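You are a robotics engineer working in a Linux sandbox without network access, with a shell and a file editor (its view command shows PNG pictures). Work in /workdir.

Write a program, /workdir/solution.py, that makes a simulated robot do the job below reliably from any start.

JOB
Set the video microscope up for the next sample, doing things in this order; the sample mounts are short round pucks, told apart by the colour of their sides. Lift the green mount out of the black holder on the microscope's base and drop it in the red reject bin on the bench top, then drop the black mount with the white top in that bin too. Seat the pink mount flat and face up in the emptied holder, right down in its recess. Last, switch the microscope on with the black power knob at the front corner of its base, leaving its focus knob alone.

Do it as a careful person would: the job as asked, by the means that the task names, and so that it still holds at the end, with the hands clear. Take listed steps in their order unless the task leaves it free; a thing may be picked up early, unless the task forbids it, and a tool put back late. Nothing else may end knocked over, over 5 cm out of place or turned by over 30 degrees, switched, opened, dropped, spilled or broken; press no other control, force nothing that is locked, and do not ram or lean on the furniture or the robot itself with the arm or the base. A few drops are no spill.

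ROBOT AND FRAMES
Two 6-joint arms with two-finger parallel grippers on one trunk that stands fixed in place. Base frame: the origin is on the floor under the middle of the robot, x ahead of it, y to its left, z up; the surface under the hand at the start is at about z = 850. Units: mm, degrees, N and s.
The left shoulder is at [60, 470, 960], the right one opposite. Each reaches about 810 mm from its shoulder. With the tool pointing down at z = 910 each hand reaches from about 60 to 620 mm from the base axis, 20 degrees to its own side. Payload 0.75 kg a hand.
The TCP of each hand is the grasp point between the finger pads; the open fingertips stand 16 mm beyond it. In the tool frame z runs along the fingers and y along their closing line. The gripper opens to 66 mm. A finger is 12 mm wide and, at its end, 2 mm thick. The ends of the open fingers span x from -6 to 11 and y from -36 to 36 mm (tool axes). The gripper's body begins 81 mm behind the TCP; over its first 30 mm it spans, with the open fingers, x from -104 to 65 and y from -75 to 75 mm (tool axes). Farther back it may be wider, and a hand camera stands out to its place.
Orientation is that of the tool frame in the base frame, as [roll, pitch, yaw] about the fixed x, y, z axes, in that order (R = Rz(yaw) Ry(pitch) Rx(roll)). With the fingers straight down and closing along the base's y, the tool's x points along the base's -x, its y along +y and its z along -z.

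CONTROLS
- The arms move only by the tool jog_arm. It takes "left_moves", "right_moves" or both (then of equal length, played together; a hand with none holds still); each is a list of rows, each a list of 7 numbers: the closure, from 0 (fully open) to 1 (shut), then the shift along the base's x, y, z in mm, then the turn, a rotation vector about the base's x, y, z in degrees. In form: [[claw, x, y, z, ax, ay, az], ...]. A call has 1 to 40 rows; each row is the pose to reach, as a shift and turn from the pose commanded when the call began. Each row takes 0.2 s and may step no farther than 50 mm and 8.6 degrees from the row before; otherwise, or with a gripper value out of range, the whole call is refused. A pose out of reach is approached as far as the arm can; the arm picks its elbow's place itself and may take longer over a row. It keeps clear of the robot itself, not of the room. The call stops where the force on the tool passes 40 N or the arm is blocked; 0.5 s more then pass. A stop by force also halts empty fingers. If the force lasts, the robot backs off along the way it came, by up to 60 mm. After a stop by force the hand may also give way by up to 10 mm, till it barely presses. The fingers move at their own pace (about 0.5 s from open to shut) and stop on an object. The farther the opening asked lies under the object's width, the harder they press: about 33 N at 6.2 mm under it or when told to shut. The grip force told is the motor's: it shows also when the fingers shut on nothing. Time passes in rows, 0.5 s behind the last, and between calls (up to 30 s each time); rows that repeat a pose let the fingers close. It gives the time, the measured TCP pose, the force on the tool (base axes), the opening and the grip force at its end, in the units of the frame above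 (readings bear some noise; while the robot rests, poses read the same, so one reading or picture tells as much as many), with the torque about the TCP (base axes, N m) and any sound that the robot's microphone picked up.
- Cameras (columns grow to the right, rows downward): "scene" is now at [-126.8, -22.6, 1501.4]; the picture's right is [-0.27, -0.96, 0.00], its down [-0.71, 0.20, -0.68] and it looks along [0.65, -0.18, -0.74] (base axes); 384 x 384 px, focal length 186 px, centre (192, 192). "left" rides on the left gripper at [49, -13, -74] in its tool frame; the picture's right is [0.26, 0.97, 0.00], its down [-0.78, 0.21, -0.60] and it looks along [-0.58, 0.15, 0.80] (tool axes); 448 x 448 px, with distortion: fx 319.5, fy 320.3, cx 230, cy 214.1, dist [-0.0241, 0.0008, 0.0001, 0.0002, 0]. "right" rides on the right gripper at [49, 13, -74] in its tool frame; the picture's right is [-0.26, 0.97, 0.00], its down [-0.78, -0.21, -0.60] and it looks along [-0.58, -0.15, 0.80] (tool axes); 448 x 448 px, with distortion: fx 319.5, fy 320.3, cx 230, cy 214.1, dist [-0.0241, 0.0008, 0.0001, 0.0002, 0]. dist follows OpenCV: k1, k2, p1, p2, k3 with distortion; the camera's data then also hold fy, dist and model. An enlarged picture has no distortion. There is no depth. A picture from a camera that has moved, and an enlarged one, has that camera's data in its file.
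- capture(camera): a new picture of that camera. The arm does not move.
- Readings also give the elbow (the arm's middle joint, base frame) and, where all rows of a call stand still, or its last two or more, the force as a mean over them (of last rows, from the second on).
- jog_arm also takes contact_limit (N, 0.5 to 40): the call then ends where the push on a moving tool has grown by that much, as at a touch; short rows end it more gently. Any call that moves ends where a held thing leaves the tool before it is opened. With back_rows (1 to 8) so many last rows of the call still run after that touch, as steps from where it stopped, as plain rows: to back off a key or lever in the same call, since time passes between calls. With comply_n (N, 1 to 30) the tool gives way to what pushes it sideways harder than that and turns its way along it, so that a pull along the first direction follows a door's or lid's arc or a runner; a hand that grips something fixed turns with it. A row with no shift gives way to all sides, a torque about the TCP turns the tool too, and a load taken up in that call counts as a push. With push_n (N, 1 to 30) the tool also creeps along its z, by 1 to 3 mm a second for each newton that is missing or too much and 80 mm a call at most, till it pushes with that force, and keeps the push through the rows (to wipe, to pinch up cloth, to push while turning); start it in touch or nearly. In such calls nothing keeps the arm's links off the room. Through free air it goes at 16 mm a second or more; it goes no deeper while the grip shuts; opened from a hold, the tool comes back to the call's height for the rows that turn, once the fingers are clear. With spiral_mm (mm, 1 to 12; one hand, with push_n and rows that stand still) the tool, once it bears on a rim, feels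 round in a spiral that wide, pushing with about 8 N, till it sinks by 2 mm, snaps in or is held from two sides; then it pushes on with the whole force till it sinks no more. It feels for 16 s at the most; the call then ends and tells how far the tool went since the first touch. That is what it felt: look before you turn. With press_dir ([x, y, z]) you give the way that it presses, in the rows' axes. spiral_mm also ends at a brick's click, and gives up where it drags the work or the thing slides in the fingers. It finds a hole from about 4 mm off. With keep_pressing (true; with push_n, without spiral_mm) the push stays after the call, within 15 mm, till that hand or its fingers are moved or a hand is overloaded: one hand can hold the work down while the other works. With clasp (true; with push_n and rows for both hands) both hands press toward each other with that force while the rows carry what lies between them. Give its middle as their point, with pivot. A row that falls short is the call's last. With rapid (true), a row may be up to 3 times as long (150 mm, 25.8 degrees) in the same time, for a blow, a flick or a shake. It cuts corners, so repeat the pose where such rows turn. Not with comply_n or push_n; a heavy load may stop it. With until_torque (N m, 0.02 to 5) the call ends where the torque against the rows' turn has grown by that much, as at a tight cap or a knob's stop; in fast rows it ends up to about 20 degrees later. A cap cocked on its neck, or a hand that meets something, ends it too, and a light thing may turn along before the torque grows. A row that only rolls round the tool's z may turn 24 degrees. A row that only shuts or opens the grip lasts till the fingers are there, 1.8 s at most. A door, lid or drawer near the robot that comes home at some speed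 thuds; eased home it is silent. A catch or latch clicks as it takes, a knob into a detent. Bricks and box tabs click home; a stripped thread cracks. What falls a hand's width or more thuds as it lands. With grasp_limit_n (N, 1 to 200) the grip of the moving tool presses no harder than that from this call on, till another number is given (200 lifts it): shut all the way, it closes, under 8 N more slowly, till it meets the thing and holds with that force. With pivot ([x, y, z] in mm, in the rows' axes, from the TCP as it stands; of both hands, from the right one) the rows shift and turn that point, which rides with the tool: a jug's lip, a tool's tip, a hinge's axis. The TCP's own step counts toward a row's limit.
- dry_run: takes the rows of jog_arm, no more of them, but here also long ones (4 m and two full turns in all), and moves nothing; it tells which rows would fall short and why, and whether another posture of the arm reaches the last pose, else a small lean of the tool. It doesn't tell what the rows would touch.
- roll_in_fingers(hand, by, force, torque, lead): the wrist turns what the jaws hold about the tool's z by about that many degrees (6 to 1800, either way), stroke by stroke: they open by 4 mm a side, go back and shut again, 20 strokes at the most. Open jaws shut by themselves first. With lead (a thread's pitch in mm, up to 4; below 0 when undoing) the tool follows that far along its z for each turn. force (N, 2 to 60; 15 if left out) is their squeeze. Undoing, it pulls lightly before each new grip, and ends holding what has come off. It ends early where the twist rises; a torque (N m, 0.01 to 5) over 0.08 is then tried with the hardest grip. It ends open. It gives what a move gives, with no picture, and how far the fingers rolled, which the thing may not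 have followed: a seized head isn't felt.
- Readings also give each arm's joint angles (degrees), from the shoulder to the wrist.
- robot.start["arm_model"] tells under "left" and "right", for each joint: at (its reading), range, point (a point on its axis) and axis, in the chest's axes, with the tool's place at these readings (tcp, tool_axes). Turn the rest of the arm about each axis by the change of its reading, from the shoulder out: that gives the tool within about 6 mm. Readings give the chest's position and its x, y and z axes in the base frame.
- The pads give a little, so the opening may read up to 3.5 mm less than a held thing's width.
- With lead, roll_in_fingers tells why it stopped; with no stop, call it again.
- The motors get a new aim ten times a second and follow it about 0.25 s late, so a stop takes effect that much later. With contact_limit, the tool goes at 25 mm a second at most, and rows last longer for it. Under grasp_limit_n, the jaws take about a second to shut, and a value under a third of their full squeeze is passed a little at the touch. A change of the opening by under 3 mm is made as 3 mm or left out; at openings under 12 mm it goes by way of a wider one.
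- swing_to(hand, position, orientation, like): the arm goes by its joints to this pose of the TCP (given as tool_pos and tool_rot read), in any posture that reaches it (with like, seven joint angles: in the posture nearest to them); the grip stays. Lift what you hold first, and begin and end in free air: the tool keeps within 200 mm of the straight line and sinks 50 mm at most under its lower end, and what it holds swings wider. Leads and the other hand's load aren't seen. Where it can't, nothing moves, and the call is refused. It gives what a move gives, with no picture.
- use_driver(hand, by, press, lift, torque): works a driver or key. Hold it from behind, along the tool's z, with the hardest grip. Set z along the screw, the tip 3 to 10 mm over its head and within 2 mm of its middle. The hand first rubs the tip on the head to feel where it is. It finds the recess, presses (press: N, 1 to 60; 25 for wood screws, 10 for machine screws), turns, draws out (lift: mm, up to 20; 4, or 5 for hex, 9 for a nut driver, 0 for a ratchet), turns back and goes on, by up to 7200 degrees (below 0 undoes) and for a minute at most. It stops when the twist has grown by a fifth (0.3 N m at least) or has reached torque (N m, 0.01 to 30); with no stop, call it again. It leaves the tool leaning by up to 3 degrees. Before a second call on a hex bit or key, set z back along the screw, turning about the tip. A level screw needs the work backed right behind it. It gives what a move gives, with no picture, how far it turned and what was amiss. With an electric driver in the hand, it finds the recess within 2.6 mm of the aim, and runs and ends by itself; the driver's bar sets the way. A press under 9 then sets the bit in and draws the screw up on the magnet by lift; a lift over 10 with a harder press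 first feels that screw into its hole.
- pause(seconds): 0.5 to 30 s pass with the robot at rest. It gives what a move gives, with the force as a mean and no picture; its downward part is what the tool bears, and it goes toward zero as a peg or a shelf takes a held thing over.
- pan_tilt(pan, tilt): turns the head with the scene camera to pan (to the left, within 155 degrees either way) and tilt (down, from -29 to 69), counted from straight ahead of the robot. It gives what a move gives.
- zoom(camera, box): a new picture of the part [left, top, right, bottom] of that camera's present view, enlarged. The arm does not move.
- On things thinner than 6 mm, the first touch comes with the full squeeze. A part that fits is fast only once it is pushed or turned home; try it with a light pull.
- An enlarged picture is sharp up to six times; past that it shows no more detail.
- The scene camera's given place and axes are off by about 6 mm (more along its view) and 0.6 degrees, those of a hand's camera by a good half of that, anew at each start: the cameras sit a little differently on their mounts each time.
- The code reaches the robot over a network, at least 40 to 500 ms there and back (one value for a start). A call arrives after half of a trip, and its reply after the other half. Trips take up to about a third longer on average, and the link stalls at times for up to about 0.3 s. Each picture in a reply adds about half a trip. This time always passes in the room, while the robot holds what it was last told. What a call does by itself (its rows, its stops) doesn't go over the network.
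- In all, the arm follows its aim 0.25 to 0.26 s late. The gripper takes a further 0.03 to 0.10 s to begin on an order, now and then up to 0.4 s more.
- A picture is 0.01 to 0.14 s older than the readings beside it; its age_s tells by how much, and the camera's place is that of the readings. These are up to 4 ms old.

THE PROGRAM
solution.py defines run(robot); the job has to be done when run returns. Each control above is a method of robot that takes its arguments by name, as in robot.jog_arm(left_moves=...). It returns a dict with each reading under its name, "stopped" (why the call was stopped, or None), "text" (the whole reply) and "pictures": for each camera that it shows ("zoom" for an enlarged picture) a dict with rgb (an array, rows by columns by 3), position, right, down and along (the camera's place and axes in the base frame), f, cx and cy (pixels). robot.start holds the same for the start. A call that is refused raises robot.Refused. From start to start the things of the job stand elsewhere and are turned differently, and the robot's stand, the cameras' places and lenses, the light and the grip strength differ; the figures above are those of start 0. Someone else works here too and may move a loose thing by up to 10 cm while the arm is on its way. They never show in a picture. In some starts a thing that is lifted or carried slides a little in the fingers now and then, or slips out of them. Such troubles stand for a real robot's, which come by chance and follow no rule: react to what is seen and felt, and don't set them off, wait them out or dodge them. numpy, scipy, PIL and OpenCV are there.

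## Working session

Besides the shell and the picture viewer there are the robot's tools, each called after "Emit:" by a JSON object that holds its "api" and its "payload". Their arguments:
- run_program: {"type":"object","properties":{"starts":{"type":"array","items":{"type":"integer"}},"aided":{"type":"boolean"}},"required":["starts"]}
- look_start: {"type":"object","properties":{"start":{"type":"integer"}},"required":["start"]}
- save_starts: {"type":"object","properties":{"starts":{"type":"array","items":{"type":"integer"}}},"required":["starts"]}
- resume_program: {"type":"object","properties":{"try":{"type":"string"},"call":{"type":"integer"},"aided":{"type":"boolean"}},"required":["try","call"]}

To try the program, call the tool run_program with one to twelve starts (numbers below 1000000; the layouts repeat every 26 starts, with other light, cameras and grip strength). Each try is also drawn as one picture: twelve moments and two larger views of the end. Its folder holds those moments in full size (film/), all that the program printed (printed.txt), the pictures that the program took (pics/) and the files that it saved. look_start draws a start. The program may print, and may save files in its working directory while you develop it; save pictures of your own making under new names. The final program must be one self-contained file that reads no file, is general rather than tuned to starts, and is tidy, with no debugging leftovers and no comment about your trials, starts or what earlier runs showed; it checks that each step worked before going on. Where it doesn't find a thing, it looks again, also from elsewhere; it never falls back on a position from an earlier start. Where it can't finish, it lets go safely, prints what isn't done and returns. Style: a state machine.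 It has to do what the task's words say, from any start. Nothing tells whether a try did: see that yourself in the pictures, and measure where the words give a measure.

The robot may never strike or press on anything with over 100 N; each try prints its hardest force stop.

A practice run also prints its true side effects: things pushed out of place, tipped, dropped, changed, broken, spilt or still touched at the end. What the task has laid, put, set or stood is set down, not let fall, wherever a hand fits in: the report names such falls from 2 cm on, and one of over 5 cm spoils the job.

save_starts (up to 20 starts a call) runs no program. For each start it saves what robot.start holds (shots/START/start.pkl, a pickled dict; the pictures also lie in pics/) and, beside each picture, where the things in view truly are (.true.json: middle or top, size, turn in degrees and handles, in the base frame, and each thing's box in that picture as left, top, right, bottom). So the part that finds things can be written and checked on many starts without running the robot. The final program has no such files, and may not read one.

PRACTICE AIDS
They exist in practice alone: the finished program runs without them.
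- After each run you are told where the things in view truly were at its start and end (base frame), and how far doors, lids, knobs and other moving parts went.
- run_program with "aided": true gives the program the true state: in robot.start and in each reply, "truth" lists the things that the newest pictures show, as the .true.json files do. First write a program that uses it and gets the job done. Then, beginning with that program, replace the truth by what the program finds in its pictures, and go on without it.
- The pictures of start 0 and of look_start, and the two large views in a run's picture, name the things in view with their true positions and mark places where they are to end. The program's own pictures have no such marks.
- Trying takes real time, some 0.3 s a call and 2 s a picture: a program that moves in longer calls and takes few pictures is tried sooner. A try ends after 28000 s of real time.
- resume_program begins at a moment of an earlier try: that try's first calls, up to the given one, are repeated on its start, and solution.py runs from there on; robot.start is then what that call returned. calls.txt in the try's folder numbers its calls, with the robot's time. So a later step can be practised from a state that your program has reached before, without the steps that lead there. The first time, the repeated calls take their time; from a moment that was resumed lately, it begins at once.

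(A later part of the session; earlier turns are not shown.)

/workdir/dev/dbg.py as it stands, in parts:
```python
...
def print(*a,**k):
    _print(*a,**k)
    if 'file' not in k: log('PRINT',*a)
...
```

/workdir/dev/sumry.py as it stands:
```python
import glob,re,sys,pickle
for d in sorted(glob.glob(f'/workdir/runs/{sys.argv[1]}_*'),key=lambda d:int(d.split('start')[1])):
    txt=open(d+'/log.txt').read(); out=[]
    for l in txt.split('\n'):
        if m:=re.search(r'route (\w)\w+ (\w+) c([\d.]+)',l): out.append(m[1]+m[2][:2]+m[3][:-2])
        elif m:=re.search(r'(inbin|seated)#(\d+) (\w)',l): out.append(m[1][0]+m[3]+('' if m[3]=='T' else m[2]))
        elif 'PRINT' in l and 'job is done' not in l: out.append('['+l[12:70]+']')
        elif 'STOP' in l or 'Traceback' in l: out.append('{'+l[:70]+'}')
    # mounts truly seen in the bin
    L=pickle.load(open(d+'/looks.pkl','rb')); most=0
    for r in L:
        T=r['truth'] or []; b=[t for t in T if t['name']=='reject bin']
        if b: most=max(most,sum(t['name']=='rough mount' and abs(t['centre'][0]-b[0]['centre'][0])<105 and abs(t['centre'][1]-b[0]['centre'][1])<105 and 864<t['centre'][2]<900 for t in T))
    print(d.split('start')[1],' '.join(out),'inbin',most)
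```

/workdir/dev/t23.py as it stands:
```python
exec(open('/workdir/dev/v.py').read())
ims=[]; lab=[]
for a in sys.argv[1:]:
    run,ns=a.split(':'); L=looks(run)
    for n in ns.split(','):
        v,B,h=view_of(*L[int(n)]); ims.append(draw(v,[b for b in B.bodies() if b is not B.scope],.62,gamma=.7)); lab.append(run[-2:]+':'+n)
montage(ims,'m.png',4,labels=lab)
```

```bash
cd /workdir/dev; python3 t23.py 018_start45:158,164,176,180; sed 's/dq \[[^]]*\]//' ../runs/018_start45/log.txt | cut -c1-150 | awk '/== DROP/{f=1} /step 2/{f=0} f' | grep -v "mv\|bin#" | head -40
```

```text
  187 == DROP call 91 step 0 real 358
  199   look#96 r anch False corr [ 0.3  0.3 -0.4 -0.   0.  -0. ] held 0.77 [ 9.7 -0.2 13.5] tilt 11.5 at [-119.9 -358.6  145.3]
  206   open r 50 -> 49.7
  208 == CHECK_BIN call 100 step 0 real 393
  214   look#103 r anch True corr [ 0.5  0.7 -0.6  0.1  0.2  0.3] 
  214 == LOOK call 103 step 1 real 401
  219    mount#106 black black [433.3  -4.9 863. ] z1.000
  219 == PLAN call 106 step 1 real 409
  219 == PICK call 106 step 1 real 410
  219    route right bin c7.9 az35 t30 58.0 [432.6  -5.4 873.9]
  224   open r 58.0 -> 57.7
  231   look#110 r anch True corr [-0.3 -0.6  0.5  0.2 -0.2 -0.1] 
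  231    mount#111 black black [432.4  -7.1 862.6] z1.000
  239   look#115 r anch True corr [ 0.8  0.8  0.5  0.2 -0.1  0.2] 
  239    mount#115 black black [432.8  -6.8 862. ] z1.000
  247   look#120 r anch True corr [ 0.4  0.3 -0.3  0.1 -0.1 -0. ] 
  247    mount#120 black black [433.5  -6.6 861.5] z1.000
  250   open r 0 -> 35.9
  254 == CARRY call 123 step 1 real 458
  255   look#125 r anch True corr [-0.1  0.2  0.6 -0.1 -0.2  0.2] held 0.76 [ 4.  -0.3 10.6] tilt 0.2 at [-266.5 -189.4   56.4]
  255 == DROP call 125 step 1 real 464
  267   look#130 r anch False corr [ 0.5  0.4  0.4 -0.1  0.  -0. ] held 0.74 [ 0.9 -1.6 25.7] tilt 21.5 at [-158.4 -355.5  142.4]
  274   open r 50 -> 49.9
  276 == CHECK_BIN call 134 step 1 real 512
  281   look#137 r anch True corr [0.  0.6 0.8 0.1 0.1 0.1] 
  288   look#140 r anch False corr [-0.2 -0.3  0.1 -0.1 -0.  -0.1] 
  298   look#143 r anch False corr [ 0.1  0.   0.  -0.  -0.  -0. ] 
```

View /workdir/dev/m.png

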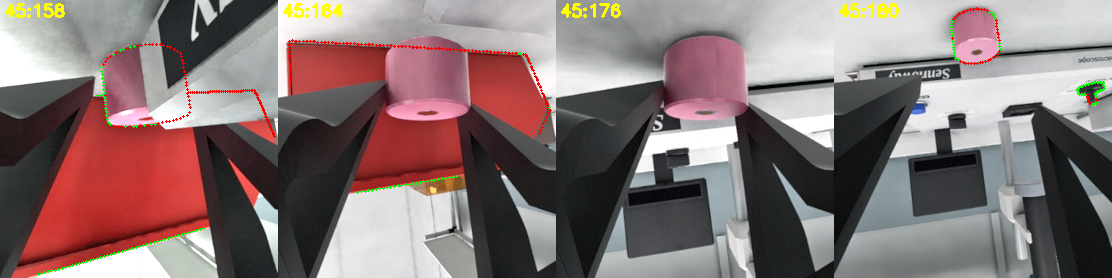

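Emit:
{"api": "run_program", "payload": {"starts": [27,26,28,30,32,35,38,39,41,42,43,44], "aided": true}}

```text
start 27: the program ran to its end; ended at 275 s after 166 calls; force stops 0; side effects: none; picture: runs/019_start27/film.png
truly, at the start (base frame, mm): rough mount middle [590.0, -20.0, 904.0], turned 0.0 degrees; micrograph bench reject bin top [518.0, -367.0, 853.0], turned 81.0 degrees; rough mount middle [359.0, -175.0, 863.0], turned -171.0 degrees; polished mount middle [372.0, -369.0, 863.0], turned 159.0 degrees; video microscope stage top [590.0, -20.0, 891.0], turned -90.0 degrees; video microscope power switch middle [490.0, 50.0, 896.0], turned to 0.0 degrees (shut 0.0, open 90.0); polisher speed dial middle [455.0, 305.0, 951.0], turned to 0.0 degrees (shut 0.0, open 120.0); video microscope capture button middle [490.0, -190.0, 892.0], slid to -0.0 (shut 0.0, open 5.0); reject bin middle [528.0, -369.0, 900.0], turned 81.0 degrees; housing dryer heat dial middle [470.0, -515.0, 951.0], turned to 0.0 degrees (shut 0.0, open 120.0); polisher wheel middle [620.0, 430.0, 949.0], turned to 0.0 degrees (shut 0.0, open 360.0); video microscope focus dial middle [590.0, -140.0, 896.0], turned to 0.0 degrees (shut 0.0, open 120.0); polished mount middle [380.0, 150.0, 863.0], turned 0.0 degrees
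truly, at the end (base frame, mm): rough mount middle [490.0, -361.0, 866.0], turned -73.0 degrees; micrograph bench reject bin top [518.0, -367.0, 853.0], turned 81.0 degrees; rough mount middle [549.0, -372.0, 866.0], turned 136.0 degrees; polished mount middle [589.0, -21.0, 904.0], turned -77.0 degrees; video microscope stage top [590.0, -20.0, 891.0], turned -90.0 degrees; video microscope power switch middle [490.0, 50.0, 896.0], turned to 90.0 degrees (shut 0.0, open 90.0); housing dryer heat dial middle [470.0, -515.0, 951.0], turned to 0.0 degrees (shut 0.0, open 120.0); housing dryer lid middle [590.0, -650.0, 991.0], turned to -0.0 degrees (shut 0.0, open 85.0); polisher speed dial middle [455.0, 305.0, 951.0], turned to 0.0 degrees (shut 0.0, open 120.0); reject bin middle [528.0, -369.0, 900.0], turned 81.0 degrees; polisher wheel middle [620.0, 430.0, 949.0], turned to 0.0 degrees (shut 0.0, open 360.0)
truly, parts that move: video microscope power switch turns from 0 (shut) to 90 (open) degrees: 0 at the start, 0 to 90 on the way, 90 at the end; polisher speed dial turns from 0 (shut) to 120 (open) degrees: 0 at the start, 0 to 0 on the way, 0 at the end; video microscope capture button slides from 0 (shut) to 5 (open) mm: -0 at the start, -0 to -0 on the way, -0 at the end; housing dryer heat dial turns from 0 (shut) to 120 (open) degrees: 0 at the start, 0 to 0 on the way, 0 at the end; polisher wheel turns from 0 (shut) to 360 (open) degrees: 0 at the start, 0 to 0 on the way, 0 at the end; video microscope focus dial turns from 0 (shut) to 120 (open) degrees: 0 at the start, 0 to 0 on the way, 0 at the end; housing dryer lid turns from 0 (shut) to 85 (open) degrees: -0 at the start, -0 to -0 on the way, -0 at the end; micrograph bench left drawer slides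 from 0 (shut) to 340 (open) mm: 0 at the start, 0 to 0 on the way, 0 at the end
The job is done.

start 26: the program ran to its end; ended at 300 s after 176 calls; force stops 0; side effects: none; picture: runs/019_start26/film.png
truly, at the start (base frame, mm): rough mount middle [590.0, -20.0, 904.0], turned 0.0 degrees; micrograph bench reject bin top [409.0, -351.0, 853.0], turned 175.0 degrees; rough mount middle [310.0, -61.0, 863.0], turned 145.0 degrees; polished mount middle [361.0, -188.0, 863.0], turned -54.0 degrees; video microscope stage top [590.0, -20.0, 891.0], turned -90.0 degrees; video microscope power switch middle [490.0, 50.0, 896.0], turned to 0.0 degrees (shut 0.0, open 90.0); polished mount middle [380.0, 150.0, 863.0], turned 0.0 degrees; video microscope capture button middle [490.0, -190.0, 892.0], slid to -0.0 (shut 0.0, open 5.0); reject bin middle [410.0, -341.0, 900.0], turned 175.0 degrees; polisher speed dial middle [455.0, 305.0, 951.0], turned to 0.0 degrees (shut 0.0, open 120.0); video microscope focus dial middle [590.0, -140.0, 896.0], turned to 0.0 degrees (shut 0.0, open 120.0); housing dryer heat dial middle [470.0, -515.0, 951.0], turned to 0.0 degrees (shut 0.0, open 120.0)
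truly, at the end (base frame, mm): rough mount middle [445.0, -328.0, 866.0], turned -147.0 degrees; micrograph bench reject bin top [409.0, -351.0, 853.0], turned 175.0 degrees; rough mount middle [384.0, -380.0, 866.0], turned 110.0 degrees; polished mount middle [590.0, -21.0, 904.0], turned 70.0 degrees; video microscope stage top [590.0, -20.0, 891.0], turned -90.0 degrees; video microscope power switch middle [490.0, 50.0, 896.0], turned to 90.0 degrees (shut 0.0, open 90.0); housing dryer heat dial middle [470.0, -515.0, 951.0], turned to 0.0 degrees (shut 0.0, open 120.0); housing dryer lid middle [590.0, -650.0, 991.0], turned to -0.0 degrees (shut 0.0, open 85.0); polisher speed dial middle [455.0, 305.0, 951.0], turned to 0.0 degrees (shut 0.0, open 120.0); reject bin middle [410.0, -341.0, 900.0], turned 175.0 degrees; polisher wheel middle [620.0, 430.0, 949.0], turned to 0.0 degrees (shut 0.0, open 360.0)
truly, parts that move: video microscope power switch turns from 0 (shut) to 90 (open) degrees: 0 at the start, 0 to 90 on the way, 90 at the end; video microscope capture button slides from 0 (shut) to 5 (open) mm: -0 at the start, -0 to -0 on the way, -0 at the end; polisher speed dial turns from 0 (shut) to 120 (open) degrees: 0 at the start, 0 to 0 on the way, 0 at the end; video microscope focus dial turns from 0 (shut) to 120 (open) degrees: 0 at the start, 0 to 0 on the way, 0 at the end; housing dryer heat dial turns from 0 (shut) to 120 (open) degrees: 0 at the start, 0 to 0 on the way, 0 at the end; polisher wheel turns from 0 (shut) to 360 (open) degrees: 0 at the start, 0 to 0 on the way, 0 at the end; housing dryer lid turns from 0 (shut) to 85 (open) degrees: -0 at the start, -0 to -0 on the way, -0 at the end; micrograph bench left drawer slides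 from 0 (shut) to 340 (open) mm: 0 at the start, 0 to 0 on the way, 0 at the end
The job is done.

start 28: the program ran to its end; ended at 277 s after 162 calls; force stops 0; side effects: none; picture: runs/019_start28/film.png
truly, at the start (base frame, mm): rough mount middle [590.0, 280.0, 904.0], turned 0.0 degrees; rough mount middle [332.0, 90.0, 863.0], turned -38.0 degrees; polished mount middle [412.0, 64.0, 863.0], turned -106.0 degrees; video microscope stage top [590.0, 280.0, 891.0], turned -90.0 degrees; video microscope power switch middle [490.0, 350.0, 896.0], turned to 0.0 degrees (shut 0.0, open 90.0); video microscope capture button middle [490.0, 110.0, 892.0], slid to -0.0 (shut 0.0, open 5.0); housing dryer lid middle [590.0, -350.0, 991.0], turned to -0.0 degrees (shut 0.0, open 85.0); housing dryer heat dial middle [470.0, -215.0, 951.0], turned to 0.0 degrees (shut 0.0, open 120.0); polished mount middle [380.0, 450.0, 863.0], turned 0.0 degrees; video microscope focus dial middle [590.0, 160.0, 896.0], turned to 0.0 degrees (shut 0.0, open 120.0)
truly, at the end (base frame, mm): polished mount middle [590.0, 282.0, 904.0], turned 161.0 degrees; video microscope stage top [590.0, 280.0, 891.0], turned -90.0 degrees; video microscope power switch middle [490.0, 350.0, 896.0], turned to 90.0 degrees (shut 0.0, open 90.0); polisher speed dial middle [455.0, 605.0, 951.0], turned to 0.0 degrees (shut 0.0, open 120.0); polished mount middle [380.0, 450.0, 863.0], turned 0.0 degrees; housing dryer lid middle [590.0, -350.0, 991.0], turned to -0.0 degrees (shut 0.0, open 85.0); polisher wheel middle [620.0, 730.0, 949.0], turned to 0.0 degrees (shut 0.0, open 360.0); housing dryer heat dial middle [470.0, -215.0, 951.0], turned to 0.0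 degrees (shut 0.0, open 120.0)
truly, parts that move: video microscope power switch turns from 0 (shut) to 90 (open) degrees: 0 at the start, 0 to 90 on the way, 90 at the end; video microscope capture button slides from 0 (shut) to 5 (open) mm: -0 at the start, -0 to -0 on the way, -0 at the end; housing dryer lid turns from 0 (shut) to 85 (open) degrees: -0 at the start, -0 to -0 on the way, -0 at the end; housing dryer heat dial turns from 0 (shut) to 120 (open) degrees: 0 at the start, 0 to 0 on the way, 0 at the end; video microscope focus dial turns from 0 (shut) to 120 (open) degrees: 0 at the start, 0 to 0 on the way, 0 at the end; polisher speed dial turns from 0 (shut) to 120 (open) degrees: 0 at the start, 0 to 0 on the way, 0 at the end; polisher wheel turns from 0 (shut) to 360 (open) degrees: 0 at the start, 0 to 0 on the way, 0 at the end; micrograph bench left drawer slides from 0 (shut) to 340 (open) mm: 0 at the start, 0 to 0 on the way, 0 at the end
The job is done.

start 30: the program ran to its end; ended at 333 s after 160 calls; force stops 0; side effects: none; picture: runs/019_start30/film.png
truly, at the start (base frame, mm): rough mount middle [590.0, -20.0, 904.0], turned 0.0 degrees; micrograph bench reject bin top [516.0, -346.0, 853.0], turned -108.0 degrees; rough mount middle [296.0, -115.0, 863.0], turned 104.0 degrees; polished mount middle [315.0, -188.0, 863.0], turned 119.0 degrees; video microscope stage top [590.0, -20.0, 891.0], turned -90.0 degrees; video microscope power switch middle [490.0, 50.0, 896.0], turned to 0.0 degrees (shut 0.0, open 90.0); polisher speed dial middle [455.0, 305.0, 951.0], turned to 0.0 degrees (shut 0.0, open 120.0); polisher wheel middle [620.0, 430.0, 949.0], turned to 0.0 degrees (shut 0.0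, open 360.0); video microscope capture button middle [490.0, -190.0, 892.0], slid to -0.0 (shut 0.0, open 5.0); reject bin middle [507.0, -343.0, 900.0], turned -108.0 degrees; housing dryer heat dial middle [470.0, -515.0, 951.0], turned to 0.0 degrees (shut 0.0, open 120.0); video microscope focus dial middle [590.0, -140.0, 896.0], turned to 0.0 degrees (shut 0.0, open 120.0); micrograph bench left drawer middle [451.0, 340.0, 741.0], slid to 0.0 (shut 0.0, open 340.0); polished mount middle [380.0, 150.0, 863.0], turned 0.0 degrees
truly, at the end (base frame, mm): rough mount middle [546.0, -349.0, 866.0], turned 178.0 degrees; rough mount middle [478.0, -336.0, 872.0], turned 77.0 degrees; polished mount middle [588.0, -20.0, 904.0], turned 171.0 degrees; video microscope stage top [590.0, -20.0, 891.0], turned -90.0 degrees; video microscope power switch middle [490.0, 50.0, 896.0], turned to 89.3 degrees (shut 0.0, open 90.0); housing dryer heat dial middle [470.0, -515.0, 951.0], turned to 0.0 degrees (shut 0.0, open 120.0); housing dryer lid middle [590.0, -650.0, 991.0], turned to -0.0 degrees (shut 0.0, open 85.0); polisher speed dial middle [455.0, 305.0, 951.0], turned to 0.0 degrees (shut 0.0, open 120.0); polisher wheel middle [620.0, 430.0, 949.0], turned to 0.0 degrees (shut 0.0, open 360.0); reject bin middle [507.0, -343.0, 900.0], turned -108.0 degrees
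truly, parts that move: video microscope power switch turns from 0 (shut) to 90 (open) degrees: 0 at the start, 0 to 90 on the way, 89.3 at the end; polisher speed dial turns from 0 (shut) to 120 (open) degrees: 0 at the start, 0 to 0 on the way, 0 at the end; polisher wheel turns from 0 (shut) to 360 (open) degrees: 0 at the start, 0 to 0 on the way, 0 at the end; video microscope capture button slides from 0 (shut) to 5 (open) mm: -0 at the start, -0 to -0 on the way, -0 at the end; housing dryer heat dial turns from 0 (shut) to 120 (open) degrees: 0 at the start, 0 to 0 on the way, 0 at the end; video microscope focus dial turns from 0 (shut) to 120 (open) degrees: 0 at the start, 0 to 0 on the way, 0 at the end; micrograph bench left drawer slides from 0 (shut) to 340 (open) mm: 0 at the start, 0 to 0 on the way, 0 at the end; housing dryer lid turns from 0 (shut) to 85 (open) degrees: -0 at the start, -0 to -0 on the way, -0 at the end
The job is done.

start 32: the program ran to its end; ended at 365 s after 203 calls; force stops 0; side effects: none; picture: runs/019_start32/film.png
truly, at the start (base frame, mm): rough mount middle [590.0, 180.0, 904.0], turned 0.0 degrees; micrograph bench reject bin top [470.0, -180.0, 853.0], turned 90.0 degrees; rough mount middle [403.0, 80.0, 863.0], turned 93.0 degrees; polished mount middle [383.0, -42.0, 863.0], turned -176.0 degrees; video microscope stage top [590.0, 180.0, 891.0], turned -90.0 degrees; video microscope power switch middle [490.0, 250.0, 896.0], turned to 0.0 degrees (shut 0.0, open 90.0); video microscope capture button middle [490.0, 10.0, 892.0], slid to -0.0 (shut 0.0, open 5.0); polished mount middle [380.0, 350.0, 863.0], turned 0.0 degrees; reject bin middle [480.0, -180.0, 900.0], turned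 90.0 degrees; housing dryer heat dial middle [470.0, -315.0, 951.0], turned to 0.0 degrees (shut 0.0, open 120.0); polisher speed dial middle [455.0, 505.0, 951.0], turned to 0.0 degrees (shut 0.0, open 120.0); video microscope focus dial middle [590.0, 60.0, 896.0], turned to 0.0 degrees (shut 0.0, open 120.0)
truly, at the end (base frame, mm): rough mount middle [471.0, -177.0, 866.0], turned 71.0 degrees; micrograph bench reject bin top [470.0, -180.0, 853.0], turned 90.0 degrees; polished mount middle [590.0, 181.0, 904.0], turned 116.0 degrees; video microscope stage top [590.0, 180.0, 891.0], turned -90.0 degrees; video microscope power switch middle [490.0, 250.0, 896.0], turned to 90.0 degrees (shut 0.0, open 90.0); polisher speed dial middle [455.0, 505.0, 951.0], turned to 0.0 degrees (shut 0.0, open 120.0); housing dryer lid middle [590.0, -450.0, 991.0], turned to -0.0 degrees (shut 0.0, open 85.0); housing dryer heat dial middle [470.0, -315.0, 951.0], turned to 0.0 degrees (shut 0.0, open 120.0); polished mount middle [380.0, 350.0, 863.0], turned 0.0 degrees; polisher wheel middle [620.0, 630.0, 949.0], turned to 0.0 degrees (shut 0.0, open 360.0)
truly, parts that move: video microscope power switch turns from 0 (shut) to 90 (open) degrees: 0 at the start, 0 to 90 on the way, 90 at the end; video microscope capture button slides from 0 (shut) to 5 (open) mm: -0 at the start, -0 to -0 on the way, -0 at the end; housing dryer heat dial turns from 0 (shut) to 120 (open) degrees: 0 at the start, 0 to 0 on the way, 0 at the end; polisher speed dial turns from 0 (shut) to 120 (open) degrees: 0 at the start, 0 to 0 on the way, 0 at the end; video microscope focus dial turns from 0 (shut) to 120 (open) degrees: 0 at the start, 0 to 0 on the way, 0 at the end; polisher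 wheel turns from 0 (shut) to 360 (open) degrees: 0 at the start, 0 to 0 on the way, 0 at the end; housing dryer lid turns from 0 (shut) to 85 (open) degrees: -0 at the start, -0 to -0 on the way, -0 at the end; micrograph bench left drawer slides from 0 (shut) to 340 (open) mm: 0 at the start, 0 to 0 on the way, 0 at the end
The job is done.

start 35: the program ran to its end; ended at 319 s after 180 calls; force stops 0; side effects: none; picture: runs/019_start35/film.png
truly, at the start (base frame, mm): rough mount middle [590.0, -20.0, 904.0], turned 0.0 degrees; micrograph bench reject bin top [387.0, -349.0, 853.0], turned 100.0 degrees; rough mount middle [351.0, -93.0, 863.0], turned -33.0 degrees; polished mount middle [377.0, -187.0, 863.0], turned 146.0 degrees; video microscope stage top [590.0, -20.0, 891.0], turned -90.0 degrees; video microscope power switch middle [490.0, 50.0, 896.0], turned to 0.0 degrees (shut 0.0, open 90.0); reject bin middle [397.0, -347.0, 900.0], turned 100.0 degrees; polisher speed dial middle [455.0, 305.0, 951.0], turned to 0.0 degrees (shut 0.0, open 120.0); video microscope capture button middle [490.0, -190.0, 892.0], slid to -0.0 (shut 0.0, open 5.0); polisher wheel middle [620.0, 430.0, 949.0], turned to 0.0 degrees (shut 0.0, open 360.0); housing dryer heat dial middle [470.0, -515.0, 951.0], turned to 0.0 degrees (shut 0.0, open 120.0); video microscope focus dial middle [590.0, -140.0, 896.0], turned to 0.0 degrees (shut 0.0, open 120.0); polished mount middle [380.0, 150.0, 863.0], turned 0.0 degrees
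truly, at the end (base frame, mm): rough mount middle [420.0, -334.0, 866.0], turned -151.0 degrees; micrograph bench reject bin top [387.0, -349.0, 853.0], turned 100.0 degrees; polished mount middle [588.0, -19.0, 904.0], turned -180.0 degrees; video microscope stage top [590.0, -20.0, 891.0], turned -90.0 degrees; video microscope power switch middle [490.0, 50.0, 896.0], turned to 90.0 degrees (shut 0.0, open 90.0); housing dryer heat dial middle [470.0, -515.0, 951.0], turned to 0.0 degrees (shut 0.0, open 120.0); housing dryer lid middle [590.0, -650.0, 991.0], turned to -0.0 degrees (shut 0.0, open 85.0); reject bin middle [397.0, -347.0, 900.0], turned 100.0 degrees; polisher speed dial middle [455.0, 305.0, 951.0], turned to 0.0 degrees (shut 0.0, open 120.0); polisher wheel middle [620.0, 430.0, 949.0], turned to 0.0 degrees (shut 0.0, open 360.0)
truly, parts that move: video microscope power switch turns from 0 (shut) to 90 (open) degrees: 0 at the start, 0 to 90 on the way, 90 at the end; polisher speed dial turns from 0 (shut) to 120 (open) degrees: 0 at the start, 0 to 0 on the way, 0 at the end; video microscope capture button slides from 0 (shut) to 5 (open) mm: -0 at the start, -0 to -0 on the way, -0 at the end; polisher wheel turns from 0 (shut) to 360 (open) degrees: 0 at the start, 0 to 0 on the way, 0 at the end; housing dryer heat dial turns from 0 (shut) to 120 (open) degrees: 0 at the start, 0 to 0 on the way, 0 at the end; video microscope focus dial turns from 0 (shut) to 120 (open) degrees: 0 at the start, 0 to 0 on the way, 0 at the end; housing dryer lid turns from 0 (shut) to 85 (open) degrees: -0 at the start, -0 to -0 on the way, -0 at the end; micrograph bench left drawer slides from 0 (shut) to 340 (open) mm: 0 at the start, 0 to 0 on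 the way, 0 at the end
PICK: the pink mount is no longer there
The job is done.

start 38: the program ran to its end; ended at 372 s after 206 calls; force stops 0; side effects: none; picture: runs/019_start38/film.png
truly, at the start (base frame, mm): rough mount middle [690.0, 180.0, 904.0], turned 0.0 degrees; rough mount middle [415.0, 165.0, 863.0], turned -141.0 degrees; polished mount middle [483.0, -42.0, 863.0], turned 23.0 degrees; video microscope stage top [690.0, 180.0, 891.0], turned -90.0 degrees; video microscope power switch middle [590.0, 250.0, 896.0], turned to 0.0 degrees (shut 0.0, open 90.0); polished mount middle [480.0, 350.0, 863.0], turned 0.0 degrees; housing dryer heat dial middle [570.0, -315.0, 951.0], turned to 0.0 degrees (shut 0.0, open 120.0); housing dryer lid middle [690.0, -450.0, 991.0], turned to -0.0 degrees (shut 0.0, open 85.0)
truly, at the end (base frame, mm): rough mount middle [596.0, -170.0, 866.0], turned -41.0 degrees; polished mount middle [688.0, 178.0, 904.0], turned 38.0 degrees; video microscope stage top [690.0, 180.0, 891.0], turned -90.0 degrees; video microscope power switch middle [590.0, 250.0, 896.0], turned to 90.0 degrees (shut 0.0, open 90.0); polished mount middle [480.0, 350.0, 863.0], turned 0.0 degrees
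truly, parts that move: video microscope power switch turns from 0 (shut) to 90 (open) degrees: 0 at the start, 0 to 90 on the way, 90 at the end; housing dryer heat dial turns from 0 (shut) to 120 (open) degrees: 0 at the start, 0 to 0 on the way, 0 at the end; housing dryer lid turns from 0 (shut) to 85 (open) degrees: -0 at the start, -0 to -0 on the way, -0 at the end; polisher speed dial turns from 0 (shut) to 120 (open) degrees: 0 at the start, 0 to 0 on the way, 0 at the end; video microscope capture button slides from 0 (shut) to 5 (open) mm: -0 at the start, -0 to -0 on the way, -0 at the end; video microscope focus dial turns from 0 (shut) to 120 (open) degrees: 0 at the start, 0 to 0 on the way, 0 at the end; micrograph bench left drawer slides from 0 (shut) to 340 (open) mm: 0 at the start, 0 to 0 on the way, 0 at the end; polisher wheel turns from 0 (shut) to 360 (open) degrees: 0 at the start, 0 to 0 on the way, 0 at the end
The job is done.

start 39: the program ran to its end; ended at 325 s after 187 calls; force stops 0; side effects: none; picture: runs/019_start39/film.png
truly, at the start (base frame, mm): rough mount middle [590.0, 30.0, 904.0], turned 0.0 degrees; rough mount middle [338.0, -97.0, 863.0], turned -159.0 degrees; polished mount middle [324.0, -171.0, 863.0], turned -180.0 degrees; video microscope stage top [590.0, 30.0, 891.0], turned -90.0 degrees; video microscope power switch middle [490.0, 100.0, 896.0], turned to 0.0 degrees (shut 0.0, open 90.0); video microscope capture button middle [490.0, -140.0, 892.0], slid to -0.0 (shut 0.0, open 5.0); polisher speed dial middle [455.0, 355.0, 951.0], turned to 0.0 degrees (shut 0.0, open 120.0); reject bin middle [498.0, -297.0, 900.0], turned -69.0 degrees; video microscope focus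 dial middle [590.0, -90.0, 896.0], turned to 0.0 degrees (shut 0.0, open 120.0); polisher wheel middle [620.0, 480.0, 949.0], turned to 0.0 degrees (shut 0.0, open 360.0); polished mount middle [380.0, 200.0, 863.0], turned 0.0 degrees; housing dryer heat dial middle [470.0, -465.0, 951.0], turned to 0.0 degrees (shut 0.0, open 120.0)
truly, at the end (base frame, mm): rough mount middle [454.0, -313.0, 866.0], turned -138.0 degrees; polished mount middle [587.0, 31.0, 904.0], turned -159.0 degrees; video microscope stage top [590.0, 30.0, 891.0], turned -90.0 degrees; video microscope power switch middle [490.0, 100.0, 896.0], turned to 89.9 degrees (shut 0.0, open 90.0); housing dryer heat dial middle [470.0, -465.0, 951.0], turned to 0.0 degrees (shut 0.0, open 120.0); polisher speed dial middle [455.0, 355.0, 951.0], turned to 0.0 degrees (shut 0.0, open 120.0); housing dryer lid middle [590.0, -600.0, 991.0], turned to -0.0 degrees (shut 0.0, open 85.0); polisher wheel middle [620.0, 480.0, 949.0], turned to 0.0 degrees (shut 0.0, open 360.0)
truly, parts that move: video microscope power switch turns from 0 (shut) to 90 (open) degrees: 0 at the start, 0 to 90 on the way, 89.9 at the end; video microscope capture button slides from 0 (shut) to 5 (open) mm: -0 at the start, -0 to -0 on the way, -0 at the end; polisher speed dial turns from 0 (shut) to 120 (open) degrees: 0 at the start, 0 to 0 on the way, 0 at the end; video microscope focus dial turns from 0 (shut) to 120 (open) degrees: 0 at the start, 0 to 0 on the way, 0 at the end; polisher wheel turns from 0 (shut) to 360 (open) degrees: 0 at the start, 0 to 0 on the way, 0 at the end; housing dryer heat dial turns from 0 (shut) to 120 (open) degrees: 0 at the start, 0 to 0 on the way, 0 at the end; housing dryer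 lid turns from 0 (shut) to 85 (open) degrees: -0 at the start, -0 to -0 on the way, -0 at the end; micrograph bench left drawer slides from 0 (shut) to 340 (open) mm: 0 at the start, 0 to 0 on the way, 0 at the end
PICK: the pink mount is no longer there
The job is done.

start 41: the program ran to its end; ended at 288 s after 172 calls; force stops 0; side effects: none; picture: runs/019_start41/film.png
truly, at the start (base frame, mm): rough mount middle [640.0, -20.0, 904.0], turned 0.0 degrees; micrograph bench reject bin top [589.0, -376.0, 853.0], turned -100.0 degrees; rough mount middle [365.0, -53.0, 863.0], turned -131.0 degrees; polished mount middle [352.0, -195.0, 863.0], turned 153.0 degrees; video microscope stage top [640.0, -20.0, 891.0], turned -90.0 degrees; video microscope power switch middle [540.0, 50.0, 896.0], turned to 0.0 degrees (shut 0.0, open 90.0); video microscope capture button middle [540.0, -190.0, 892.0], slid to -0.0 (shut 0.0, open 5.0); polisher speed dial middle [505.0, 305.0, 951.0], turned to 0.0 degrees (shut 0.0, open 120.0); video microscope focus dial middle [640.0, -140.0, 896.0], turned to 0.0 degrees (shut 0.0, open 120.0); housing dryer heat dial middle [520.0, -515.0, 951.0], turned to 0.0 degrees (shut 0.0, open 120.0); reject bin middle [579.0, -374.0, 900.0], turned -100.0 degrees
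truly, at the end (base frame, mm): rough mount middle [546.0, -370.0, 866.0], turned -11.0 degrees; micrograph bench reject bin top [589.0, -376.0, 853.0], turned -100.0 degrees; rough mount middle [592.0, -374.0, 872.0], turned 83.0 degrees; polished mount middle [638.0, -21.0, 904.0], turned -91.0 degrees; video microscope stage top [640.0, -20.0, 891.0], turned -90.0 degrees; video microscope power switch middle [540.0, 50.0, 896.0], turned to 90.0 degrees (shut 0.0, open 90.0); housing dryer heat dial middle [520.0, -515.0, 951.0], turned to 0.0 degrees (shut 0.0, open 120.0); polisher speed dial middle [505.0, 305.0, 951.0], turned to 0.0 degrees (shut 0.0, open 120.0); housing dryer lid middle [640.0, -650.0, 991.0], turned to -0.0 degrees (shut 0.0, open 85.0)
truly, parts that move: video microscope power switch turns from 0 (shut) to 90 (open) degrees: 0 at the start, 0 to 90 on the way, 90 at the end; video microscope capture button slides from 0 (shut) to 5 (open) mm: -0 at the start, -0 to -0 on the way, -0 at the end; polisher speed dial turns from 0 (shut) to 120 (open) degrees: 0 at the start, 0 to 0 on the way, 0 at the end; video microscope focus dial turns from 0 (shut) to 120 (open) degrees: 0 at the start, 0 to 0 on the way, 0 at the end; housing dryer heat dial turns from 0 (shut) to 120 (open) degrees: 0 at the start, 0 to 0 on the way, 0 at the end; housing dryer lid turns from 0 (shut) to 85 (open) degrees: -0 at the start, -0 to -0 on the way, -0 at the end; micrograph bench left drawer slides from 0 (shut) to 340 (open) mm: 0 at the start, 0 to 0 on the way, 0 at the end; polisher wheel turns from 0 (shut) to 360 (open) degrees: 0 at the start, 0 to 0 on the way, 0 at the end
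The job is done.

start 42: the program ran to its end; ended at 311 s after 167 calls; force stops 0; side effects: none; picture: runs/019_start42/film.png
truly, at the start (base frame, mm): rough mount middle [590.0, 30.0, 904.0], turned 0.0 degrees; micrograph bench reject bin top [470.0, -330.0, 853.0], turned 90.0 degrees; rough mount middle [414.0, -24.0, 863.0], turned 103.0 degrees; polished mount middle [333.0, -223.0, 863.0], turned 143.0 degrees; video microscope stage top [590.0, 30.0, 891.0], turned -90.0 degrees; video microscope power switch middle [490.0, 100.0, 896.0], turned to 0.0 degrees (shut 0.0, open 90.0); polished mount middle [380.0, 200.0, 863.0], turned 0.0 degrees; video microscope capture button middle [490.0, -140.0, 892.0], slid to -0.0 (shut 0.0, open 5.0); polisher speed dial middle [455.0, 355.0, 951.0], turned to 0.0 degrees (shut 0.0, open 120.0); reject bin middle [480.0, -330.0, 900.0], turned 90.0 degrees; video microscope focus dial middle [590.0, -90.0, 896.0], turned to 0.0 degrees (shut 0.0, open 120.0); housing dryer heat dial middle [470.0, -465.0, 951.0], turned to 0.0 degrees (shut 0.0, open 120.0)
truly, at the end (base frame, mm): rough mount middle [451.0, -328.0, 866.0], turned -12.0 degrees; micrograph bench reject bin top [470.0, -330.0, 853.0], turned 90.0 degrees; rough mount middle [512.0, -327.0, 866.0], turned 82.0 degrees; polished mount middle [587.0, 29.0, 904.0], turned -150.0 degrees; video microscope stage top [590.0, 30.0, 891.0], turned -90.0 degrees; video microscope power switch middle [490.0, 100.0, 896.0], turned to 90.0 degrees (shut 0.0, open 90.0); housing dryer heat dial middle [470.0, -465.0, 951.0], turned to 0.0 degrees (shut 0.0, open 120.0); polisher speed dial middle [455.0, 355.0, 951.0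], turned to 0.0 degrees (shut 0.0, open 120.0); housing dryer lid middle [590.0, -600.0, 991.0], turned to -0.0 degrees (shut 0.0, open 85.0); polisher wheel middle [620.0, 480.0, 949.0], turned to 0.0 degrees (shut 0.0, open 360.0); reject bin middle [480.0, -330.0, 900.0], turned 90.0 degrees
truly, parts that move: video microscope power switch turns from 0 (shut) to 90 (open) degrees: 0 at the start, 0 to 90 on the way, 90 at the end; video microscope capture button slides from 0 (shut) to 5 (open) mm: -0 at the start, -0 to -0 on the way, -0 at the end; polisher speed dial turns from 0 (shut) to 120 (open) degrees: 0 at the start, 0 to 0 on the way, 0 at the end; video microscope focus dial turns from 0 (shut) to 120 (open) degrees: 0 at the start, 0 to 0 on the way, 0 at the end; housing dryer heat dial turns from 0 (shut) to 120 (open) degrees: 0 at the start, 0 to 0 on the way, 0 at the end; polisher wheel turns from 0 (shut) to 360 (open) degrees: 0 at the start, 0 to 0 on the way, 0 at the end; housing dryer lid turns from 0 (shut) to 85 (open) degrees: -0 at the start, -0 to -0 on the way, -0 at the end; micrograph bench left drawer slides from 0 (shut) to 340 (open) mm: 0 at the start, 0 to 0 on the way, 0 at the end
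The job is done.

start 43: the program ran to its end; ended at 271 s after 161 calls; force stops 0; side effects: none; picture: runs/019_start43/film.png
truly, at the start (base frame, mm): rough mount middle [590.0, 280.0, 904.0], turned 0.0 degrees; rough mount middle [370.0, 151.0, 863.0], turned 141.0 degrees; polished mount middle [315.0, -70.0, 863.0], turned -175.0 degrees; video microscope stage top [590.0, 280.0, 891.0], turned -90.0 degrees; video microscope power switch middle [490.0, 350.0, 896.0], turned to 0.0 degrees (shut 0.0, open 90.0); polished mount middle [380.0, 450.0, 863.0], turned 0.0 degrees; polisher speed dial middle [455.0, 605.0, 951.0], turned to 0.0 degrees (shut 0.0, open 120.0); housing dryer lid middle [590.0, -350.0, 991.0], turned to -0.0 degrees (shut 0.0, open 85.0); housing dryer heat dial middle [470.0, -215.0, 951.0], turned to 0.0 degrees (shut 0.0, open 120.0)
truly, at the end (base frame, mm): polished mount middle [589.0, 280.0, 904.0], turned -143.0 degrees; video microscope stage top [590.0, 280.0, 891.0], turned -90.0 degrees; video microscope power switch middle [490.0, 350.0, 896.0], turned to 90.0 degrees (shut 0.0, open 90.0); polisher speed dial middle [455.0, 605.0, 951.0], turned to 0.0 degrees (shut 0.0, open 120.0); polished mount middle [380.0, 450.0, 863.0], turned 0.0 degrees; housing dryer lid middle [590.0, -350.0, 991.0], turned to -0.0 degrees (shut 0.0, open 85.0); polisher wheel middle [620.0, 730.0, 949.0], turned to 0.0 degrees (shut 0.0, open 360.0)
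truly, parts that move: video microscope power switch turns from 0 (shut) to 90 (open) degrees: 0 at the start, 0 to 90 on the way, 90 at the end; polisher speed dial turns from 0 (shut) to 120 (open) degrees: 0 at the start, 0 to 0 on the way, 0 at the end; housing dryer lid turns from 0 (shut) to 85 (open) degrees: -0 at the start, -0 to -0 on the way, -0 at the end; housing dryer heat dial turns from 0 (shut) to 120 (open) degrees: 0 at the start, 0 to 0 on the way, 0 at the end; polisher wheel turns from 0 (shut) to 360 (open) degrees: 0 at the start, 0 to 0 on the way, 0 at the end; video microscope capture button slides from 0 (shut) to 5 (open) mm: -0 at the start, -0 to -0 on the way, -0 at the end; video microscope focus dial turns from 0 (shut) to 120 (open) degrees: 0 at the start, 0 to 0 on the way, 0 at the end; micrograph bench left drawer slides from 0 (shut) to 340 (open) mm: 0 at the start, 0 to 0 on the way, 0 at the end
The job is done.

start 44: the program ran to its end; ended at 303 s after 175 calls; force stops 0; side effects: none; picture: runs/019_start44/film.png
truly, at the start (base frame, mm): rough mount middle [590.0, -20.0, 904.0], turned 0.0 degrees; micrograph bench reject bin top [504.0, -345.0, 853.0], turned 106.0 degrees; rough mount middle [371.0, -208.0, 863.0], turned -160.0 degrees; polished mount middle [307.0, -261.0, 863.0], turned 49.0 degrees; video microscope stage top [590.0, -20.0, 891.0], turned -90.0 degrees; video microscope power switch middle [490.0, 50.0, 896.0], turned to 0.0 degrees (shut 0.0, open 90.0); polished mount middle [380.0, 150.0, 863.0], turned 0.0 degrees; video microscope capture button middle [490.0, -190.0, 892.0], slid to -0.0 (shut 0.0, open 5.0); polisher speed dial middle [455.0, 305.0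, 951.0], turned to 0.0 degrees (shut 0.0, open 120.0); reject bin middle [514.0, -342.0, 900.0], turned 106.0 degrees; video microscope focus dial middle [590.0, -140.0, 896.0], turned to 0.0 degrees (shut 0.0, open 120.0); housing dryer heat dial middle [470.0, -515.0, 951.0], turned to 0.0 degrees (shut 0.0, open 120.0)
truly, at the end (base frame, mm): rough mount middle [515.0, -341.0, 872.0], turned -73.0 degrees; rough mount middle [449.0, -358.0, 872.0], turned -75.0 degrees; polished mount middle [589.0, -22.0, 904.0], turned -170.0 degrees; video microscope stage top [590.0, -20.0, 891.0], turned -90.0 degrees; video microscope power switch middle [490.0, 50.0, 896.0], turned to 90.0 degrees (shut 0.0, open 90.0); housing dryer heat dial middle [470.0, -515.0, 951.0], turned to 0.0 degrees (shut 0.0, open 120.0); housing dryer lid middle [590.0, -650.0, 991.0], turned to -0.0 degrees (shut 0.0, open 85.0); polisher speed dial middle [455.0, 305.0, 951.0], turned to 0.0 degrees (shut 0.0, open 120.0); polisher wheel middle [620.0, 430.0, 949.0], turned to 0.0 degrees (shut 0.0, open 360.0); reject bin middle [514.0, -342.0, 900.0], turned 106.0 degrees
truly, parts that move: video microscope power switch turns from 0 (shut) to 90 (open) degrees: 0 at the start, 0 to 90 on the way, 90 at the end; video microscope capture button slides from 0 (shut) to 5 (open) mm: -0 at the start, -0 to -0 on the way, -0 at the end; polisher speed dial turns from 0 (shut) to 120 (open) degrees: 0 at the start, 0 to 0 on the way, 0 at the end; video microscope focus dial turns from 0 (shut) to 120 (open) degrees: 0 at the start, 0 to 0 on the way, 0 at the end; housing dryer heat dial turns from 0 (shut) to 120 (open) degrees: 0 at the start, 0 to 0 on the way, 0 at the end; polisher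 wheel turns from 0 (shut) to 360 (open) degrees: 0 at the start, 0 to 0 on the way, 0 at the end; housing dryer lid turns from 0 (shut) to 85 (open) degrees: -0 at the start, -0 to -0 on the way, -0 at the end; micrograph bench left drawer slides from 0 (shut) to 340 (open) mm: 0 at the start, 0 to 0 on the way, 0 at the end
PICK: the black mount is no longer there
The job is done.
```

```bash
cd /workdir/runs; python3 ../dev/sumry.py 019; grep -h "held" 019_*/log.txt | sed 's/.*held/held/' | awk '{print}' | python3 -c "
import sys,re
v=[]
for l in sys.stdin:
    n=[float(x) for x in re.findall(r'-?\d+\.?\d*',l)]
    v.append(n)
import numpy as np
v=np.array(v); print(len(v),'score pct',np.percentile(v[:,0],[0,5,25,50]),'min x',np.sort(v[:,5])[:5])
"; grep -h "SOUND\|STOP" 019_*/log.txt | cut -c1-120 | sed 's/^ *[0-9]*//' | sort | uniq -c
```

```text
26 rbi10 iF66 iT rbi5 rbi5 iT rho12 sT inbin 2
27 rbi10 iT rbi5 iT rho12 sT inbin 2
28 lbi15 iT rbi7 iT lho11 sT inbin 2
30 rbi10 iT rbi5 iT rho13 sT inbin 2
32 lbe17 rbi7 iT rbi7 iT lho12 sT inbin 2
35 rbi10 iT rbi5 iT rho11 [PICK: the pink mount is no longer there] rho11 sT inbin 2
38 lbe18 rbi7 iT rbi13 iT lho12 sT inbin 2
39 rbi12 iT rbi5 iT lho12 [PICK: the pink mount is no longer there] lho12 sT inbin 2
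41 rbi12 iT rbi6 iT rho14 sF147 sT inbin 2
42 rbi12 iT rbi6 iT rho14 sT inbin 2
43 lbi13 iT lbi8 iF96 iT lho12 sT inbin 2
44 rbi9 iT rbi6 [PICK: the black mount is no longer there] rbi6 iT rho13 sT inbin 2
134 score pct [0.16   0.673  0.8725 0.925 ] min x [-294.8 -293.9 -286.6 -286.3 -283.4]
     12    SOUND ['heard: click']
      3    SOUND ['heard: thud']
```

```bash
cd /workdir/runs; grep "held 0\.[0-6]" 019_*/log.txt | cut -c1-175; echo; grep -B12 -A6 "seated#147" 019_start41/log.txt | sed 's/dq \[[^]]*\]//' | cut -c1-150; cat ../dev/inj.py
```

```text
019_start26/log.txt:  176   look#103 r anch False corr [ 0.3 -0.1 -0.6  0.1 -0.2 -0. ] held 0.57 [ 3.5 -0.1  9.9] tilt 14.5 at [-183.1 -352.3  149.9]
019_start27/log.txt:  150   look#90 r anch False corr [-0.  -0.   0.6 -0.1  0.3 -0. ] held 0.48 [ 2.   0.  12.6] tilt 6.0 at [ -46.9 -349.1  152. ]
019_start28/log.txt:  154   look#91 r anch False corr [-0.   0.1 -0.1  0.   0.2  0. ] held 0.58 [ 5.4 -0.3 13.4] tilt 9.4 at [ -61.4 -351.9  149.9]
019_start32/log.txt:  227   look#125 r anch True corr [-0.1  0.2  0.4 -0.2 -0.  -0.1] held 0.66 [ 6.5 -0.   8.6] tilt 0.6 at [-192.4 -101.3   56.3]
019_start35/log.txt:  166   look#94 r anch True corr [0.4 0.7 0.5 0.3 0.  0.2] held 0.69 [ 4.2 -0.   9. ] tilt 14.9 at [-226.4 -332.2  150.6]
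019_start39/log.txt:  165   look#94 r anch True corr [ 0.7  0.9 -1.   0.1  0.5  0.2] held 0.16 [ 3.6 -0.2  9.9] tilt 4.9 at [ -83.1 -322.5  153.2]
019_start41/log.txt:  151   look#92 r anch False corr [ 0.   0.  -0.4  0.1 -0.1  0. ] held 0.18 [ 5.1 -0.3 13.4] tilt 4.4 at [ -51.2 -355.5  148.6]
019_start42/log.txt:  175   look#94 r anch False corr [ 0.6  0.4  0.1 -0.1  0.  -0. ] held 0.68 [ 6.6  0.  10.9] tilt 10.2 at [ -66.6 -358.   151.2]
019_start43/log.txt:  144   look#88 l anch False corr [ 0.1 -0.3  0.  -0.  -0.1 -0.1] held 0.41 [ 3.6  0.3 10.8] tilt 39.3 at [-100.6 -339.   148.6]

  222   mv r 37mm -> [650.3 -24.8 928.1] az61 t60 err [-0.6  0.3 -2.6]  F [-26, -15, 1] w35.7
  223   mv r 1mm -> [650.4 -25.2 926.9] az61 t60 err [-0.4 -0.  -3.8]  F [26, 15, -3] w35.7
  224   mv r 6mm -> [650.8 -24.4 933.1] az61 t60 err [-0.1  0.7  2.4]  F [-9, -5, -4] w35.7
  225   look#137 r anch True corr [0.3 0.1 0.8 0.  0.  0.1] held 0.96 [ 9.3 -0.2 10. ] tilt 0.2 at [ 0.7  1.5 70.8]
  227   mv r 8mm -> [650.5 -25.5 925.7] az61 t60 err [ 0.1  0.3 -1.4]  F [27, 14, -5] w35.7
  228   look#140 r anch True corr [-0.2 -0.   0.1 -0.   0.  -0. ] held 0.92 [ 8.8 -0.3 10.7] tilt 0.2 at [ 0.5  0.9 62.8]
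  230   mv r 9mm -> [649.3 -26.5 917.2] az61 t60 err [-0.4 -0.   1.7]  F [6, 4, 5] w35.7
  231   look#143 r anch True corr [-0.1  0.1  0.   0.   0.1 -0.3] held 0.92 [ 9.5 -0.4  9.8] tilt 0.4 at [-1.  -0.8 54.2]
  233   open r 58.0 -> 57.6
  236   mv r 34mm -> [633.9 -53.  932.3] az61 t60 err [-0.8  0.1 -2.4]  F [24, 14, -5] w57.6
  237   look#147 r anch True corr [ 0.2 -0.5  0.1 -0.   0.  -0.1] 
  237    mount#147 pink pink [650.2 -24.  904.2] z1.000
  237    seated#147 False
  239   mv r 55mm -> [615.7 -96.  963. ] az61 t60 err [ 4.6 -1.   2.9]  F [20, 11, -4] w57.6
  240   look#150 r anch True corr [-0.3  0.   0.1  0.1 -0.1  0. ] 
  240    mount#150 pink pink [650.2 -23.9 904.3] z1.000
  240    seated#150 True
  240 == LOOK call 150 step 3 real 509
  246   mv r 611mm -> [ 286.5 -561.5 1184.3] az-20 t0 err [-3.5 -1.5  4.3]  F [-9, 2, -14] w57.6

# ---- fault injection (development only) ----
import os
_follow=Arm.follow
INJ={}
PLAN={0:('pink',0.0,0),1:('pink',0.1,90),2:('pink',0.3,160),4:('green',0.25,0),5:('black',0.3,90),6:('green',0.0,0),9:('pink',0.8,0),12:('pink',0.0,160),16:('green',0.5,90),18:('pink',1.0,60)}
def follow(self,path,speed,**k):
    if 'plan' not in INJ:
        sums={int(n):s for n,s in SUMS.items()}; me=np.r_[self.robot.start['left_tool_pos'],self.robot.start['right_tool_pos']]
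        n=min(sums,key=lambda n:norm(np.array(sums[n])-me)); INJ['plan']=PLAN.get(n); log('INJECT plan',n,INJ['plan'])
    plan=INJ['plan']
    if plan and self.held and self.held.colour==plan[0] and speed==22.0:
        INJ['plan']=None; cut=path[:int(len(path)*plan[1])]
        if cut: _follow(self,cut,speed)
        q=self.joints.copy()
        if plan[2]:
            r=q.copy(); r[5]+=plan[2]*(-1 if q[5]>0 else 1); _follow(self,list(np.linspace(q,r,20)),30.)
        log('INJECT drop at',self.at[:3,3]); self.set_opening(50); self.set_opening(0)
        if plan[2]: _follow(self,list(np.linspace(self.joints,q,20)),30.)
        return 'the held thing left the tool'
    return _follow(self,path,speed,**k)
Arm.follow=follow
_run=run
def run(robot):
    _run(robot)
SUMS={0: [300.4, 470.0, 1165.1, 290.0, -204.7, 1167.1], 1: [300.1, 469.9, 1158.5, 291.0, -202.6, 1137.2], 2: [272.2, 227.1, 1137.2, 300.5, -470.3, 1158.5], 3: [339.1, 306.7, 1137.7, 300.5, -469.9, 1158.7], 4: [396.5, 470.1, 1133.5, 284.7, -210.9, 1137.6], 5: [295.9, 194.9, 1161.6, 285.0, -54.3, 1135.0], 6: [276.9, 221.1, 1137.7, 283.0, -65.7, 1135.3], 7: [276.2, 90.7, 1136.5, 256.8, -134.1, 1158.6], 8: [244.7, 665.3, 1129.3, 276.9, -85.9, 1136.0], 9: [278.1, 83.4, 1136.2, 297.2, -192.7, 1136.6], 10: [275.2, 223.9, 1137.1, 300.8, -470.2, 1158.1], 11: [282.9, 213.9, 1137.1, 300.7, -470.1, 1158.3], 12: [289.5, 203.8, 1136.9, 277.7, -85.1, 1135.8], 13: [273.1, 98.6, 1136.0, 256.5, -135.1, 1136.9], 14: [238.1, 671.0, 1129.3, 268.3, -109.7, 1157.4], 15: [276.8, 87.4, 1135.7, 284.8, -210.8, 1137.3], 16: [272.0, 100.6, 1136.5, 300.1, -188.4, 1157.6], 17: [344.4, 332.0, 1137.6, 300.6, -470.1, 1158.6], 18: [397.3, 469.5, 1133.8, 278.8, -219.0, 1137.2], 19: [227.5, 679.8, 1130.2, 300.8, -470.2, 1158.5], 20: [291.2, 203.0, 1136.8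, 300.5, -470.3, 1158.0], 21: [295.0, 196.8, 1163.6, 272.5, -98.9, 1135.9], 22: [264.2, 119.9, 1136.0, 297.4, -192.3, 1137.3], 23: [358.9, 360.7, 1137.6, 300.3, -470.0, 1158.5], 24: [278.2, 626.8, 1130.1, 290.3, -203.5, 1137.0], 25: [277.7, 219.6, 1137.6, 300.8, -469.7, 1158.0]}
```

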